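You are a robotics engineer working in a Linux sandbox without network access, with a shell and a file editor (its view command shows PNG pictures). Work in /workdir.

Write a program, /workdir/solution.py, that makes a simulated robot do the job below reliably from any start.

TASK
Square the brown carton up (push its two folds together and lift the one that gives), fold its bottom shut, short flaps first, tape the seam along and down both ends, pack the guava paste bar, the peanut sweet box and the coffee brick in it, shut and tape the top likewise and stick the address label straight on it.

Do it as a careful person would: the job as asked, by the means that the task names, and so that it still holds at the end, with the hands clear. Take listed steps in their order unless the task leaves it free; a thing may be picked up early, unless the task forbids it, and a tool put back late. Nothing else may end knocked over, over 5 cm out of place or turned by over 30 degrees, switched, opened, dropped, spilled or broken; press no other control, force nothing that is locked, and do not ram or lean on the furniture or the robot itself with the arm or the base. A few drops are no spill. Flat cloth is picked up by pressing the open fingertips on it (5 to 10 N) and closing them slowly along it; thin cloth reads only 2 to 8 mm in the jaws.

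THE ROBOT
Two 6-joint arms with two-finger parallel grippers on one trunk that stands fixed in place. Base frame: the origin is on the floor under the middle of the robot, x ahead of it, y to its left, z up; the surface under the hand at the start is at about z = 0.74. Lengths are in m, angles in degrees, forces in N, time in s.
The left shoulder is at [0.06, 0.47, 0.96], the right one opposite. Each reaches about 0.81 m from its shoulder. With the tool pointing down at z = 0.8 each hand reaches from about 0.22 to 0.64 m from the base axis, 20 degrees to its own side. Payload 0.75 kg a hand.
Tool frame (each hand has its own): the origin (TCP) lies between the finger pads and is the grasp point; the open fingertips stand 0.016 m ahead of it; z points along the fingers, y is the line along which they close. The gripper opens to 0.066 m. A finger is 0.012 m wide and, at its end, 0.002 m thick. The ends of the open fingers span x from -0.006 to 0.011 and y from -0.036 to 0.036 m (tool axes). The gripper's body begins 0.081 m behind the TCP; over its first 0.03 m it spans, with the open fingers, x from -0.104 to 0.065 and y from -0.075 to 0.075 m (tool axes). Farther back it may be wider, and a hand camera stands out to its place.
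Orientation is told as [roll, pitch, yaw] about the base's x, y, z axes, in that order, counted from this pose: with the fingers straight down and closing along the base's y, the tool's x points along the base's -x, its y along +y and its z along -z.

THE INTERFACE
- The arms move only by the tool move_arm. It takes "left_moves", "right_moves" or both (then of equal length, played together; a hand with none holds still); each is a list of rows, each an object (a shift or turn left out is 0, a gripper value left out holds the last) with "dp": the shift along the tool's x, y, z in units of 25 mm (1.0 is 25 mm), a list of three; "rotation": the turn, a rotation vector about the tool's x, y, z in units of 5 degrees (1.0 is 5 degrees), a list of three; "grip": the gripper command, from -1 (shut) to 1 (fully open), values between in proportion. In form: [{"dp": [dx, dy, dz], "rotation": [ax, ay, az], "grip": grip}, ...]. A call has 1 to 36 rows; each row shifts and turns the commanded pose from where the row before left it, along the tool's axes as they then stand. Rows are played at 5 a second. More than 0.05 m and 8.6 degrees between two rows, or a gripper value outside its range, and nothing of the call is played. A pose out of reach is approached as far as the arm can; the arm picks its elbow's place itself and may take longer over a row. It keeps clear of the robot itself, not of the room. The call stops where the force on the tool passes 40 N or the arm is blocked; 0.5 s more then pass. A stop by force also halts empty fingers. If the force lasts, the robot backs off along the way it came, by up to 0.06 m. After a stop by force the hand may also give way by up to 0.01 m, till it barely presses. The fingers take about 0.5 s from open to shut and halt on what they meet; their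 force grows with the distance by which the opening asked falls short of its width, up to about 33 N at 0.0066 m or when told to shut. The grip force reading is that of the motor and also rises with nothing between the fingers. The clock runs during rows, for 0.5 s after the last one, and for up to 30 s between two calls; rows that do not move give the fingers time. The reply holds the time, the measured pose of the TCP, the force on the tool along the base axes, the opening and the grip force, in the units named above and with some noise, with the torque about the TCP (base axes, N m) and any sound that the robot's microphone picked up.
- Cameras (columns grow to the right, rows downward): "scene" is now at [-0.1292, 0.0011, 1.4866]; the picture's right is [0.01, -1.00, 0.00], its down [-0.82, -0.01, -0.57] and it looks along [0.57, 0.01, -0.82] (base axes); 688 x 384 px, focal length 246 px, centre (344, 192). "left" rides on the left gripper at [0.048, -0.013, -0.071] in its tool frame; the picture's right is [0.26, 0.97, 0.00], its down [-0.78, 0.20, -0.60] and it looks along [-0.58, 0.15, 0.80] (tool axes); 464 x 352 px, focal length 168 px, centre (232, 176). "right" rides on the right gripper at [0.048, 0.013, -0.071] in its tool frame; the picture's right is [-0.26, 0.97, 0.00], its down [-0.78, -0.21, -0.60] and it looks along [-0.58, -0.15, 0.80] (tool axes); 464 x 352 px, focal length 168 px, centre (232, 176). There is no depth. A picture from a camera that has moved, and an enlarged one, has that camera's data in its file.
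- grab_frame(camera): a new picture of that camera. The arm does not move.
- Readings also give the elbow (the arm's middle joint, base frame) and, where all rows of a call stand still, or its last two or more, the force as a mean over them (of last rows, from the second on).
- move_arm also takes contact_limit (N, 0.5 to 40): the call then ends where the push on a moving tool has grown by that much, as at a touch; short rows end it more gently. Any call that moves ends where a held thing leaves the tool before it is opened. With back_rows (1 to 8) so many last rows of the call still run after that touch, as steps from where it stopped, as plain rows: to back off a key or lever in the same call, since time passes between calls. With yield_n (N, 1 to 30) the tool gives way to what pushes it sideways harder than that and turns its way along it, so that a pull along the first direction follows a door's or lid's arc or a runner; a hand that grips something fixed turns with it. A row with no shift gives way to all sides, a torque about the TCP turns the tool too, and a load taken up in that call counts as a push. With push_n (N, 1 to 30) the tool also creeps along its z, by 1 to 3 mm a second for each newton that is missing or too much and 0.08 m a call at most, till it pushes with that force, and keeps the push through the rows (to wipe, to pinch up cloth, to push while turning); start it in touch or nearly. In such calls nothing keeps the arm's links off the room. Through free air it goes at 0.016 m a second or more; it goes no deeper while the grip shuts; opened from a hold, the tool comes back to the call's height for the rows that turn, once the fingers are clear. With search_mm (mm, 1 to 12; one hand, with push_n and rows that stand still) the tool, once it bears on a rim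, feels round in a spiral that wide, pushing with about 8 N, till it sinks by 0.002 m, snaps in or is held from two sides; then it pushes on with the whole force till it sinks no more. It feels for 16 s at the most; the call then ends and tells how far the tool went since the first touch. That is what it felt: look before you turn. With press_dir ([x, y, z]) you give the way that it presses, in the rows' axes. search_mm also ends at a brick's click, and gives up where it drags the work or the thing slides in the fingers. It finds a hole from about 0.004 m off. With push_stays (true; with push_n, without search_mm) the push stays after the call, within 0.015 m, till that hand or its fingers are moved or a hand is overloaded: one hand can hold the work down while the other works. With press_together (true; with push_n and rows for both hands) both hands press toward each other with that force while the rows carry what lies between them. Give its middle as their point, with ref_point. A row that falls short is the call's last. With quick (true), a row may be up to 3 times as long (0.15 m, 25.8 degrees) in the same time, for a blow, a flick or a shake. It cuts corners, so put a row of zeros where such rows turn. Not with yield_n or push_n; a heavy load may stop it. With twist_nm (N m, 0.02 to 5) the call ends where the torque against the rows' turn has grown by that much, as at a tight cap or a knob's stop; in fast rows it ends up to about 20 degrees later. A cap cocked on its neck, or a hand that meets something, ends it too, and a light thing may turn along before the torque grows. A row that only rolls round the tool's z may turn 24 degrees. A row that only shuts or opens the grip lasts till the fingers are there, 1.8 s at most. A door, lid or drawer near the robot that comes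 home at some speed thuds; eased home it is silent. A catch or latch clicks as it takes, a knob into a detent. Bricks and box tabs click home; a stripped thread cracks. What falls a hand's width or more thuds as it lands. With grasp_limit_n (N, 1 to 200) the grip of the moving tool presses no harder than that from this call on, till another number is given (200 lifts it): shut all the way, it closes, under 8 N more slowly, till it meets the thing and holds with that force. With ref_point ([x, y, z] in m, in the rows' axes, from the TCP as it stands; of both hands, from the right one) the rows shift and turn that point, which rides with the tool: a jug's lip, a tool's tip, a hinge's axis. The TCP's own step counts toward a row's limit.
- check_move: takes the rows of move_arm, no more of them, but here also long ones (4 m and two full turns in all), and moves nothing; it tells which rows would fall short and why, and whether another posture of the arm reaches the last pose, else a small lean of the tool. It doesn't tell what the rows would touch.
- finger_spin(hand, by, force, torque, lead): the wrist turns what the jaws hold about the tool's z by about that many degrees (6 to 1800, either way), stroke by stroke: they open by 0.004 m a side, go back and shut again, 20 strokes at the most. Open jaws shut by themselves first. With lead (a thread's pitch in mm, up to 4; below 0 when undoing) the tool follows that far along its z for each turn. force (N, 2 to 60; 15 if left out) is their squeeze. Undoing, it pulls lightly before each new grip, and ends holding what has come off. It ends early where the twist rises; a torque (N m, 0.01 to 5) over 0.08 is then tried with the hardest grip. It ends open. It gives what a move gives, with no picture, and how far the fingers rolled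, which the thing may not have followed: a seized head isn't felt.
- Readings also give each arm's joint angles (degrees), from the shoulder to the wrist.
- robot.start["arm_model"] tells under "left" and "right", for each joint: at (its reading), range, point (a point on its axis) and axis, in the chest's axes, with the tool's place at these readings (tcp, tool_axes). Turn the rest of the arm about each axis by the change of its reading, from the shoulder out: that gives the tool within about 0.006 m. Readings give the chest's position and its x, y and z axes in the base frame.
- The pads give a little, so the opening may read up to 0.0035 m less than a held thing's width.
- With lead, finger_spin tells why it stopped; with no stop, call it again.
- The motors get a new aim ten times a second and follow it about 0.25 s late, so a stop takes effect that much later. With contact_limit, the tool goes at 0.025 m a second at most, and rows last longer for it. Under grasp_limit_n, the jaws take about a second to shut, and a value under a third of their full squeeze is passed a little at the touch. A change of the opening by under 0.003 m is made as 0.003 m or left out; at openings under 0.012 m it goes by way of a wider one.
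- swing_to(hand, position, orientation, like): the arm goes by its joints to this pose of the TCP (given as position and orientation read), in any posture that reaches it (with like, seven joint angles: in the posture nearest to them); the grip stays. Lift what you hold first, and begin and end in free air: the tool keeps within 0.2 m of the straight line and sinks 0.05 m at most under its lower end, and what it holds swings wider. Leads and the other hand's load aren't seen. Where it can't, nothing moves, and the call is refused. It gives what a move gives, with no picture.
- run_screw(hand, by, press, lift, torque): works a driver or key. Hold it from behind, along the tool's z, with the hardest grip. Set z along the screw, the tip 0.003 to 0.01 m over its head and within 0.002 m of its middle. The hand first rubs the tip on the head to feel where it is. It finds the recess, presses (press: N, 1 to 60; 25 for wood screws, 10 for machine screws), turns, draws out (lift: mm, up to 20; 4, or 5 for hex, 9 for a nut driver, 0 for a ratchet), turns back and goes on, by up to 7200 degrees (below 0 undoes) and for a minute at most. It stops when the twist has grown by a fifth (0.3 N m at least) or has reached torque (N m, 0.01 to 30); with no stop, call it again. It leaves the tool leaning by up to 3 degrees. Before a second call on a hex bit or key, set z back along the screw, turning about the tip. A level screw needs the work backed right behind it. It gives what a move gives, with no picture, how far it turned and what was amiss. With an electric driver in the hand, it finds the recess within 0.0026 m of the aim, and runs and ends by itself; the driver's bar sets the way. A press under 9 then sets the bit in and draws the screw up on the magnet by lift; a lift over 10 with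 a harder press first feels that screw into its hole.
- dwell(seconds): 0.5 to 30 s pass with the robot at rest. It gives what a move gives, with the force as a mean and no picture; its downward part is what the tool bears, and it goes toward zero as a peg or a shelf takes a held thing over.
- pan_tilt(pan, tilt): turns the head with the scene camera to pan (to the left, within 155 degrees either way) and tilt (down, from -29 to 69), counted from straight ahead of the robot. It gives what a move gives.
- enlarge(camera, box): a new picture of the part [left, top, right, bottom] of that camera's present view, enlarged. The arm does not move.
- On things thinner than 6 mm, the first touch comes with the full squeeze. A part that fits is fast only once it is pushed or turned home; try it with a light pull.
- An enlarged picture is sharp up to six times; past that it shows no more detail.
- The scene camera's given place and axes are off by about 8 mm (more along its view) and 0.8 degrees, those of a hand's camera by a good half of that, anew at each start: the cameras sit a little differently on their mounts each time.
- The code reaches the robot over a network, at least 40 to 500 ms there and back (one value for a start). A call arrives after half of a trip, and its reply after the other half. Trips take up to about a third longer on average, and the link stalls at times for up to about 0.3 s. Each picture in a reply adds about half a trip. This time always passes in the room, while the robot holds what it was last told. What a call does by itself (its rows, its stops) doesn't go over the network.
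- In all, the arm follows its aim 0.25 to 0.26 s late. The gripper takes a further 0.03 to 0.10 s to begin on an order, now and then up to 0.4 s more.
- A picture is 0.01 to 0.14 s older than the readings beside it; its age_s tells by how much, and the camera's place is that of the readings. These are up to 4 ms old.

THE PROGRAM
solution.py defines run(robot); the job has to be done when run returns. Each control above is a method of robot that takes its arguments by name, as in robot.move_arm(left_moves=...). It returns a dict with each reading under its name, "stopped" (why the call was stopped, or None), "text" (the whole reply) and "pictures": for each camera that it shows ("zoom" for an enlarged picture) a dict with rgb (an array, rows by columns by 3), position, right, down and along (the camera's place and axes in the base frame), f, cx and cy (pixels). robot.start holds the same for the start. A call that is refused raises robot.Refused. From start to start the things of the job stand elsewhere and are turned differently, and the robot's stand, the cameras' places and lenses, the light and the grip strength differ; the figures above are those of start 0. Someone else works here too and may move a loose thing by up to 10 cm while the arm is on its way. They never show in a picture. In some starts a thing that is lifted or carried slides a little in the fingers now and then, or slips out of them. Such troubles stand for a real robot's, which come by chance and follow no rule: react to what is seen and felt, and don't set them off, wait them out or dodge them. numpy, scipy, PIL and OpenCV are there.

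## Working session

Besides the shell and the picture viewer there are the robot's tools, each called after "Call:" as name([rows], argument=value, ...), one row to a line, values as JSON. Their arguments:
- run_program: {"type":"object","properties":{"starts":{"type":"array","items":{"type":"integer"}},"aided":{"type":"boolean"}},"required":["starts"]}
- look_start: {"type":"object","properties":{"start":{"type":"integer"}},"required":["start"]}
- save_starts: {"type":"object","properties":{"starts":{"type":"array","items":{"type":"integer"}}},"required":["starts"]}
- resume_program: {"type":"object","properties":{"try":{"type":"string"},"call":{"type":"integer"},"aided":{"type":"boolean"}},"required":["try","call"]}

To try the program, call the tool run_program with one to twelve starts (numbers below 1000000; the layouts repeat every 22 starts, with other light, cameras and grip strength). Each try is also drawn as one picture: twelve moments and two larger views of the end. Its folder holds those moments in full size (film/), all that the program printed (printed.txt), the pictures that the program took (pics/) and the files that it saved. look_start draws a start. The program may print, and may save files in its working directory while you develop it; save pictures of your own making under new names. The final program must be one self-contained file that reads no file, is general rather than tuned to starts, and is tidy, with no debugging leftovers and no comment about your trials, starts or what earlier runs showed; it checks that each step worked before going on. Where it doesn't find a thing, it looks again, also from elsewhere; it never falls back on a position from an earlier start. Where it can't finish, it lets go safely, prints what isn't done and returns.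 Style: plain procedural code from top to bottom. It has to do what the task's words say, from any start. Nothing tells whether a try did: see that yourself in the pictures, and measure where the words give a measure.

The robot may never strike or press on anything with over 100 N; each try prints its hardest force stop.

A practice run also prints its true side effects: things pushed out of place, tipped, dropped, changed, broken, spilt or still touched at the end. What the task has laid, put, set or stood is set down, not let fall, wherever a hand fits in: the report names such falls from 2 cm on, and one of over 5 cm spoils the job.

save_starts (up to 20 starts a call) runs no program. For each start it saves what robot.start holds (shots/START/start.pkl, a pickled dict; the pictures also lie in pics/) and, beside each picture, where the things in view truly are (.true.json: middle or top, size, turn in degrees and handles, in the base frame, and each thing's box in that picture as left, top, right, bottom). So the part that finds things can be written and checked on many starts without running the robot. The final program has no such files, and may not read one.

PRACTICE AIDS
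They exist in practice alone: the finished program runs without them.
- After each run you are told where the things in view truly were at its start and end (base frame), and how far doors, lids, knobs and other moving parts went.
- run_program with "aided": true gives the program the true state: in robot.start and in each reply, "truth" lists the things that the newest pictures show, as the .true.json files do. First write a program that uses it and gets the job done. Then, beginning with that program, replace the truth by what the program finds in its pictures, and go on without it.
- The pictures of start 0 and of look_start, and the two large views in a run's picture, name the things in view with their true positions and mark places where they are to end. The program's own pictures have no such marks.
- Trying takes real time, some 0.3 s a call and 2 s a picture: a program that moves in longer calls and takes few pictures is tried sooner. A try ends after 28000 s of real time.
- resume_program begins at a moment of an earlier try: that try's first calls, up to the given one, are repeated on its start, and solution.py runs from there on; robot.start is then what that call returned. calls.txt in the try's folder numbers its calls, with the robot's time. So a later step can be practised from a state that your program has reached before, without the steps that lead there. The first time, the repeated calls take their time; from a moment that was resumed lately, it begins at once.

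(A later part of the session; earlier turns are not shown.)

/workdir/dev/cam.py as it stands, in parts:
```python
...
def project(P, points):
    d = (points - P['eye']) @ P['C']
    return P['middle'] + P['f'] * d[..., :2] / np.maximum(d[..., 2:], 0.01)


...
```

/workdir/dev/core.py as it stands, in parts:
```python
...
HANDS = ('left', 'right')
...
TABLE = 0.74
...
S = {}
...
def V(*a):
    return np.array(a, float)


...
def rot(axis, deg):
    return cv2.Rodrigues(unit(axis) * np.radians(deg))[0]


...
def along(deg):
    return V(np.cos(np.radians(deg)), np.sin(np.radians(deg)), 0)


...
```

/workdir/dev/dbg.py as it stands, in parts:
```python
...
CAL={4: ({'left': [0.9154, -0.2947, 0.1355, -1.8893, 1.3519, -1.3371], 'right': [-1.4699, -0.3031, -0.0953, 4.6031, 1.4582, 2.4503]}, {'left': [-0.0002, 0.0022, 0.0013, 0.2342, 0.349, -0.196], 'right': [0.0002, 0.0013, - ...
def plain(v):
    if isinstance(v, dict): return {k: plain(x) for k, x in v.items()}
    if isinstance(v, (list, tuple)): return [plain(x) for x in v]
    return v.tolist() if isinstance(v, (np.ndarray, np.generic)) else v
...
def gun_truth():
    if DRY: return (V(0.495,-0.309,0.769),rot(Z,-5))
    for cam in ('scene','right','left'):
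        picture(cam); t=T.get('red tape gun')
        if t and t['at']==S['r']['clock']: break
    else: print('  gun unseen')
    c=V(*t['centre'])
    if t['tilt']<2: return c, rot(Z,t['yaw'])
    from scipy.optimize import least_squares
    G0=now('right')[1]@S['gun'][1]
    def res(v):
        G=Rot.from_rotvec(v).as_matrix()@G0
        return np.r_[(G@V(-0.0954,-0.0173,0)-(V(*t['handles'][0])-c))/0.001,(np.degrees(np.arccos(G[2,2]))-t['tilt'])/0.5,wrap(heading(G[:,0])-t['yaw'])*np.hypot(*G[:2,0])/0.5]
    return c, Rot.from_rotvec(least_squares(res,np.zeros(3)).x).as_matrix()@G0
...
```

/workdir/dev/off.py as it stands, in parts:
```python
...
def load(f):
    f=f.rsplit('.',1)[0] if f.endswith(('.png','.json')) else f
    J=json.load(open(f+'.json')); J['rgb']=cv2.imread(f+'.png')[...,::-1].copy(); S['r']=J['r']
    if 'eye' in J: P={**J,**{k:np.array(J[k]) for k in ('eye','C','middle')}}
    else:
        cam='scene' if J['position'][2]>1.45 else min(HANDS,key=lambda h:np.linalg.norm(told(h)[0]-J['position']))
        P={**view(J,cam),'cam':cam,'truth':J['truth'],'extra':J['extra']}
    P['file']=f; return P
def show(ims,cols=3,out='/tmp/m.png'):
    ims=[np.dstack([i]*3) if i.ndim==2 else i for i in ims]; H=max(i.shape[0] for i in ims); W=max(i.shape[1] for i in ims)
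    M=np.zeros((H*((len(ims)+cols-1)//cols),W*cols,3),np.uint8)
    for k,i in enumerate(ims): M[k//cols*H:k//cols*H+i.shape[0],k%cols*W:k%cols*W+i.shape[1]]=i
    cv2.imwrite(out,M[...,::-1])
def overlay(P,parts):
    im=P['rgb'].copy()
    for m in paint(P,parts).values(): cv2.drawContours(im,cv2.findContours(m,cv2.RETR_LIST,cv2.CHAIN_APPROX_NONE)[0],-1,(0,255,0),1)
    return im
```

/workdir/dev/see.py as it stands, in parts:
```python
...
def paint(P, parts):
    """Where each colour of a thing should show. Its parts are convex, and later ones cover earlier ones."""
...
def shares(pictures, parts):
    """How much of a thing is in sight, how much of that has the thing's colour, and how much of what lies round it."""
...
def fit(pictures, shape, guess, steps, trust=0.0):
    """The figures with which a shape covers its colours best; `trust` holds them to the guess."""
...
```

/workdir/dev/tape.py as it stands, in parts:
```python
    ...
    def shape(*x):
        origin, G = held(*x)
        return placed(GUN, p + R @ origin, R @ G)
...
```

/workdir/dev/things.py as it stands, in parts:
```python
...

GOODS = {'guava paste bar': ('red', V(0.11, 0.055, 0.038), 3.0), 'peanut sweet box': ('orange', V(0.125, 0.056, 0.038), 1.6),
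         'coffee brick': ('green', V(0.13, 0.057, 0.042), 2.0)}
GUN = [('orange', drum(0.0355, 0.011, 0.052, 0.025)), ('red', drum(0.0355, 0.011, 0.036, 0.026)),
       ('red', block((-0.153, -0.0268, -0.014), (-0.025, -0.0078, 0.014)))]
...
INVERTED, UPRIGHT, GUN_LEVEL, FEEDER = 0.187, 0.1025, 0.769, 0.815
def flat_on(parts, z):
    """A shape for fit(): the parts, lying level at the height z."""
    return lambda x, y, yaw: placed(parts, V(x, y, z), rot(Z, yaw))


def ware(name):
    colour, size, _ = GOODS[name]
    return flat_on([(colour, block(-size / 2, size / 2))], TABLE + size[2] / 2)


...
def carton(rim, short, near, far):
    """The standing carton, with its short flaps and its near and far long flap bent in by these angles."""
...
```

View /workdir/start0/pics/000_scene.png

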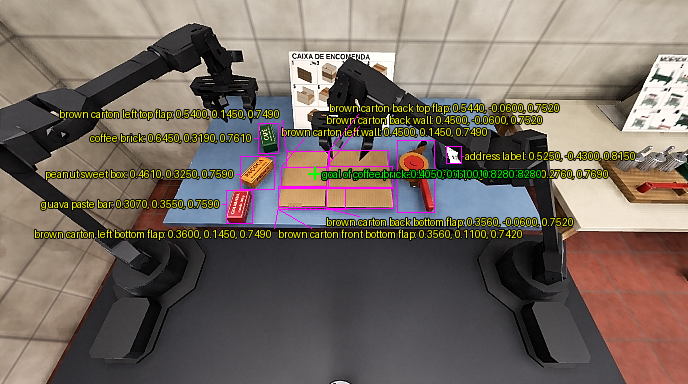

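```bash
cd /workdir/dev && cat off.py mont.py; ls ../runs/071_start5/ ../runs/092_start5/ ../runs/072_start5 | tr '\n' ' '; python3 mont.py /tmp/m.png 4 400 ../runs/071_start5/s*over.png ../runs/071_start5/s*entry.png ../runs/071_start5/s*out.png ../runs/092_start5/s*.png
```

```text
# offline helpers
import json,glob,sys,time,pickle,os
for f in ('core','cam','see','cal','things'): exec(open(f'/workdir/dev/{f}.py').read())
np.set_printoptions(precision=2,suppress=True,linewidth=200)
def reset(): S.update(offset={h: np.zeros(6) for h in HANDS}, mount={c: np.zeros(6) for c in HANDS + ('scene',)})
reset()
def load(f):
    f=f.rsplit('.',1)[0] if f.endswith(('.png','.json')) else f
    J=json.load(open(f+'.json')); J['rgb']=cv2.imread(f+'.png')[...,::-1].copy(); S['r']=J['r']
    if 'eye' in J: P={**J,**{k:np.array(J[k]) for k in ('eye','C','middle')}}
    else:
        cam='scene' if J['position'][2]>1.45 else min(HANDS,key=lambda h:np.linalg.norm(told(h)[0]-J['position']))
        P={**view(J,cam),'cam':cam,'truth':J['truth'],'extra':J['extra']}
    P['file']=f; return P
def show(ims,cols=3,out='/tmp/m.png'):
    ims=[np.dstack([i]*3) if i.ndim==2 else i for i in ims]; H=max(i.shape[0] for i in ims); W=max(i.shape[1] for i in ims)
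    M=np.zeros((H*((len(ims)+cols-1)//cols),W*cols,3),np.uint8)
    for k,i in enumerate(ims): M[k//cols*H:k//cols*H+i.shape[0],k%cols*W:k%cols*W+i.shape[1]]=i
    cv2.imwrite(out,M[...,::-1])
def overlay(P,parts):
    im=P['rgb'].copy()
    for m in paint(P,parts).values(): cv2.drawContours(im,cv2.findContours(m,cv2.RETR_LIST,cv2.CHAIN_APPROX_NONE)[0],-1,(0,255,0),1)
    return im
import sys
from PIL import Image, ImageDraw
def mont(files, out, cols=2, w=None):
    ims=[Image.open(f).convert('RGB') for f in files]
    if w: ims=[im.resize((w,int(im.height*w/im.width)),Image.LANCZOS) for im in ims]
    W=max(i.width for i in ims); H=max(i.height for i in ims)
    M=Image.new('RGB',(W*min(cols,len(ims)),H*((len(ims)+cols-1)//cols)))
    for k,(im,f) in enumerate(zip(ims,files)):
        ImageDraw.Draw(im).text((3,3),f.split('/')[-1],fill=(255,255,0))
        M.paste(im,((k%cols)*W,(k//cols)*H))
    M.save(out)
if __name__=='__main__':
    mont(sys.argv[4:], sys.argv[1], int(sys.argv[2]), int(sys.argv[3]) or None)
../runs/071_start5/: calls.txt film film.png pics printed.txt s01_over.json s01_over.png s02_entry.json s02_entry.png s03_down.json s03_down.png s04_out.json s04_out.png s05_over.json s05_over.png s06_entry.json s06_entry.png s07_down.json s07_down.png s08_out.json s08_out.png s09_over.json s09_over.png s10_entry.json s10_entry.png s11_down.json s11_down.png s12_out.json s12_out.png solution.py  ../runs/072_start5: calls.txt film film.png printed.txt solution.py  ../runs/092_start5/: calls.txt film film.png pics printed.txt s01_carried.json s01_carried.png s02_pregun.json s02_pregun.png s03_cut.json s03_cut.png s04_near.json s04_near.png s05_done.json s05_done.png solution.py 
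```

View /tmp/m.png

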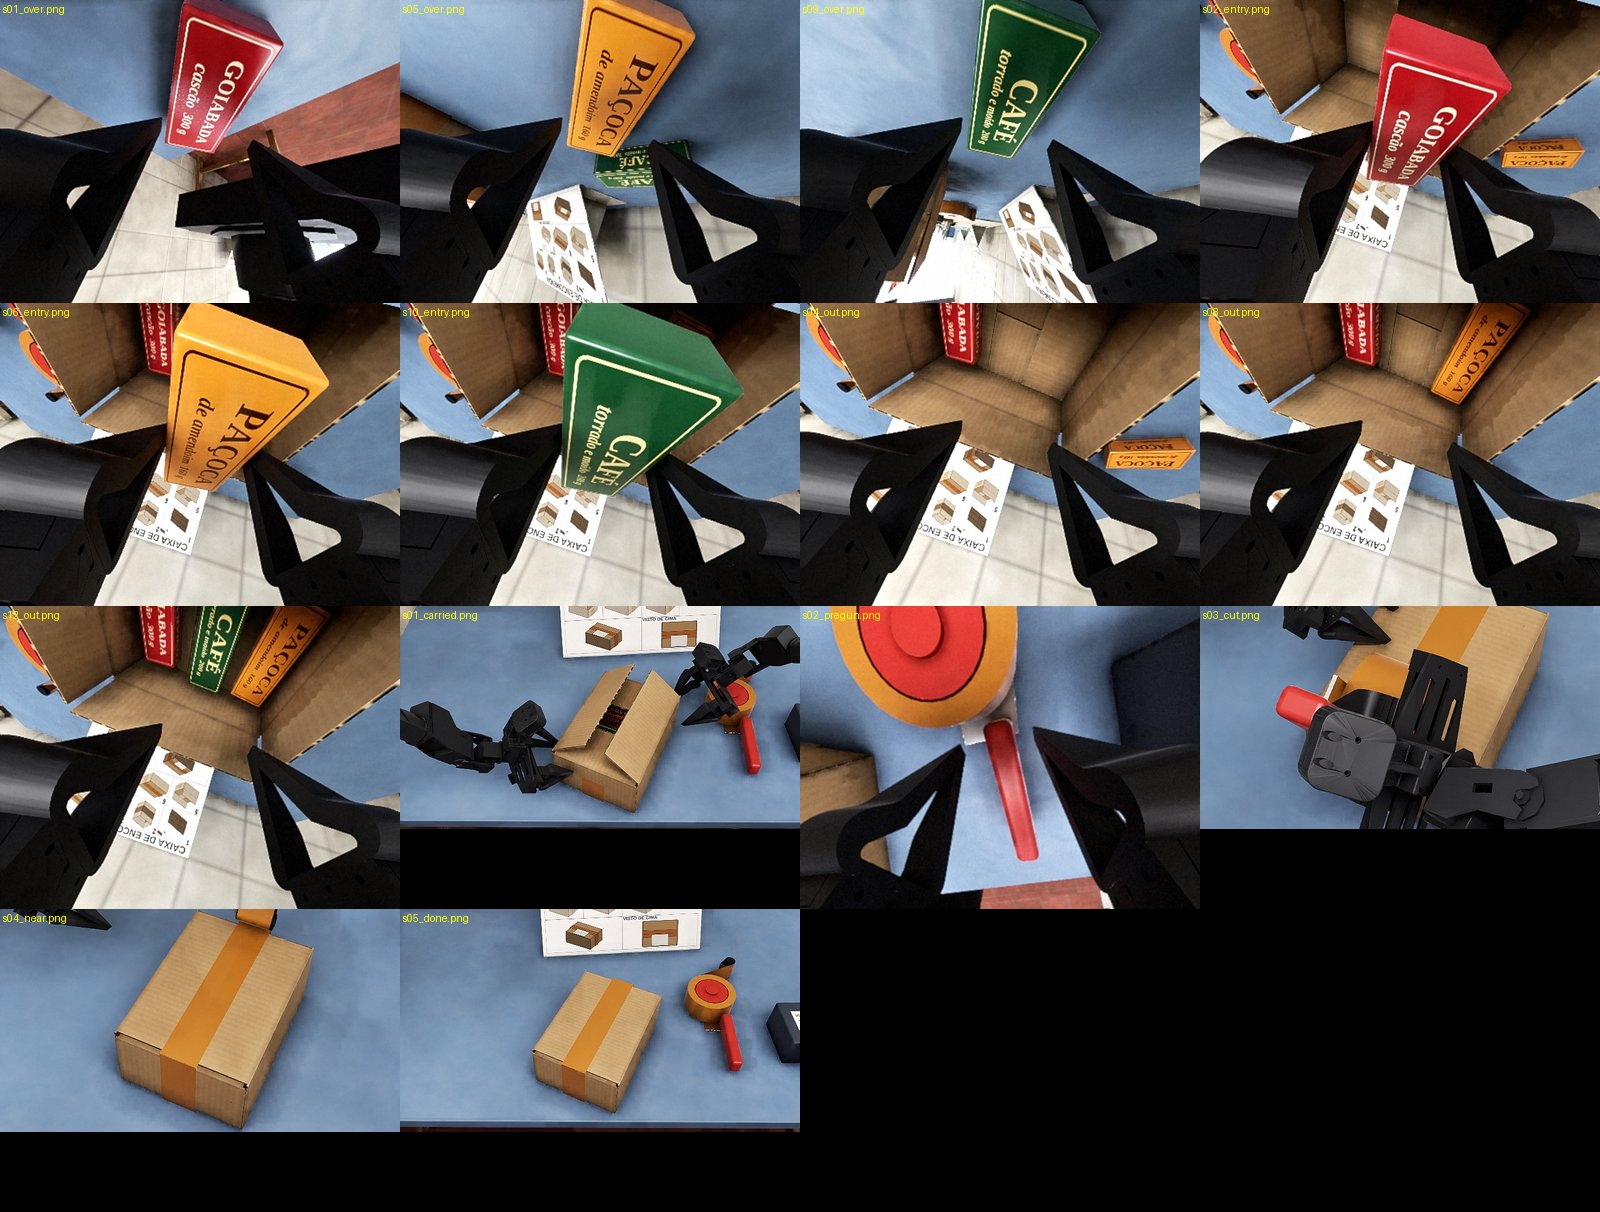

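```bash
cd /workdir/dev && cat > k24.py <<'E'
exec(open('off.py').read())
src=open('dbg.py').read(); exec(src[src.index('CAL={'):src.index('def plain')])
o,m=CAL[5]; S['offset']={h:V(*o[h]) for h in HANDS}; S['mount']={c:V(*m[c]) for c in m}
ims=[]
for f,name in (('s01_over','guava paste bar'),('s05_over','peanut sweet box'),('s09_over','coffee brick')):
    P=load('../runs/071_start5/'+f); t=P['truth'][name]; tr=V(*t['centre'][:2],t['yaw']); shape=ware(name)
    for d in ((0,0,0),(0.006,-0.006,4),(-0.006,0.006,-4)):
        x=fit([P],shape,tr+d,V(0.008,0.008,4)); print(name,((x-tr)[:2]@rot(Z,tr[2])[:2,:2]*1000),round(x[2]-tr[2],1),np.round(shares([P],shape(*x)),2))
    ims.append(overlay(P,shape(*x)))
    hsv=cv2.cvtColor(P['rgb'].astype('f')/255,cv2.COLOR_RGB2HSV); mk=list(paint(P,shape(*x)).values())[0]>0
    print(np.percentile(hsv[mk],(10,30,50,70,90),axis=0).T)
for f in ('s04_near','s05_done'):
    P=load('../runs/092_start5/'+f); x=fit([P],carton(UPRIGHT,90,90,90),V(0.418,-0.039,66),V(0.008,0.008,4)); print(x*(1000,1000,1),shares([P],carton(UPRIGHT,90,90,90)(*x)))
    hsv=cv2.cvtColor(cv2.GaussianBlur(P['rgb'].astype('f')/255,(0,0),1),cv2.COLOR_RGB2HSV); m=V(*x[:2],TABLE); n,t=along(x[2]),along(x[2]+90)
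    for e,z in ((-0.11,0),(0,0),(0.11,0),(0.1235,-0.01),(0.1235,-0.03),(0.1235,-0.05)):
        px=project(P,m+e*t+(UPRIGHT+0.002+z)*Z+np.outer(np.arange(-0.06,0.061,0.01),n)).round().astype(int); print(e,z,hsv[px[:,1],px[:,0],1])
    ims.append(overlay(P,carton(UPRIGHT,90,90,90)(*x)))
P=load('../runs/092_start5/s02_pregun'); t=P['truth']['red tape gun']; tr=V(*t['centre'][:2],t['yaw']); shape=flat_on(GUN,GUN_LEVEL)
x=fit([P],shape,tr,V(0.008,0.008,4)); print((x-tr)*(1000,1000,1),shares([P],shape(*x))); ims.append(overlay(P,shape(*x)))
show(ims,3)
E
python3 k24.py
```

```text
guava paste bar [ 4.5  -0.51] 0.8 [0.98 0.86 0.03]
guava paste bar [ 4.55 -0.64] 0.8 [0.98 0.86 0.03]
guava paste bar [ 4.5  -0.51] 0.8 [0.98 0.86 0.03]
[[  5.71 339.07 355.22 357.39 358.29]
 [  0.2    0.47   0.62   0.83   0.93]
 [  0.43   0.56   0.62   0.77   0.98]]
peanut sweet box [3.86 3.69] 0.4 [0.99 0.93 0.02]
peanut sweet box [3.79 3.81] 0.4 [0.99 0.93 0.01]
peanut sweet box [3.62 3.46] 0.1 [0.99 0.93 0.02]
[[25.18 29.27 32.05 34.42 35.88]
 [ 0.67  0.75  0.8   0.83  0.93]
 [ 0.38  0.77  0.84  0.91  0.95]]
coffee brick [3.79 0.5 ] 0.9 [1.   0.93 0.04]
coffee brick [4.02 0.71] 1.3 [1.   0.94 0.04]
coffee brick [ 3.86 -1.03] -0.4 [1.   0.93 0.04]
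[[ 60.95 118.12 135.38 137.73 141.  ]
 [  0.3    0.46   0.61   0.71   0.83]
 [  0.18   0.2    0.28   0.37   0.81]]
[418.95 -39.14  65.81] (np.float64(0.7562347692195779), np.float64(0.9735154546620495), np.float64(0.003781433163168841))
-0.11 0 [0.46 0.48 0.48 0.49 0.85 0.86 0.84 0.85 0.84 0.49 0.49 0.48 0.47]
0 0 [0.43 0.44 0.44 0.44 0.82 0.8  0.79 0.78 0.78 0.48 0.48 0.48 0.48]
0.11 0 [0.42 0.42 0.39 0.4  0.76 0.75 0.76 0.76 0.77 0.43 0.43 0.44 0.43]
0.1235 -0.01 [0.47 0.49 0.5  0.5  0.78 0.78 0.77 0.77 0.77 0.5  0.49 0.49 0.5 ]
0.1235 -0.03 [0.52 0.52 0.52 0.51 0.77 0.76 0.76 0.76 0.76 0.49 0.49 0.49 0.49]
0.1235 -0.05 [0.52 0.52 0.52 0.51 0.75 0.74 0.74 0.74 0.74 0.5  0.48 0.49 0.5 ]
[417.98 -38.52  66.33] (np.float64(0.7606578909796979), np.float64(0.9609984984984985), np.float64(0.0))
-0.11 0 [0.42 0.42 0.42 0.42 0.78 0.78 0.78 0.78 0.75 0.44 0.44 0.43 0.44]
0 0 [0.42 0.43 0.43 0.43 0.77 0.77 0.77 0.78 0.77 0.43 0.43 0.45 0.46]
0.11 0 [0.4  0.4  0.38 0.39 0.73 0.75 0.75 0.76 0.76 0.41 0.42 0.42 0.41]
0.1235 -0.01 [0.51 0.5  0.53 0.5  0.72 0.78 0.78 0.78 0.77 0.51 0.5  0.5  0.49]
0.1235 -0.03 [0.53 0.52 0.52 0.51 0.75 0.77 0.76 0.76 0.77 0.51 0.5  0.5  0.5 ]
0.1235 -0.05 [0.52 0.52 0.52 0.52 0.73 0.76 0.75 0.75 0.75 0.52 0.5  0.5  0.51]
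[ 4.07  2.99 -1.09] (np.float64(0.999964253798034), np.float64(0.9770151921358355), np.float64(0.0))
```

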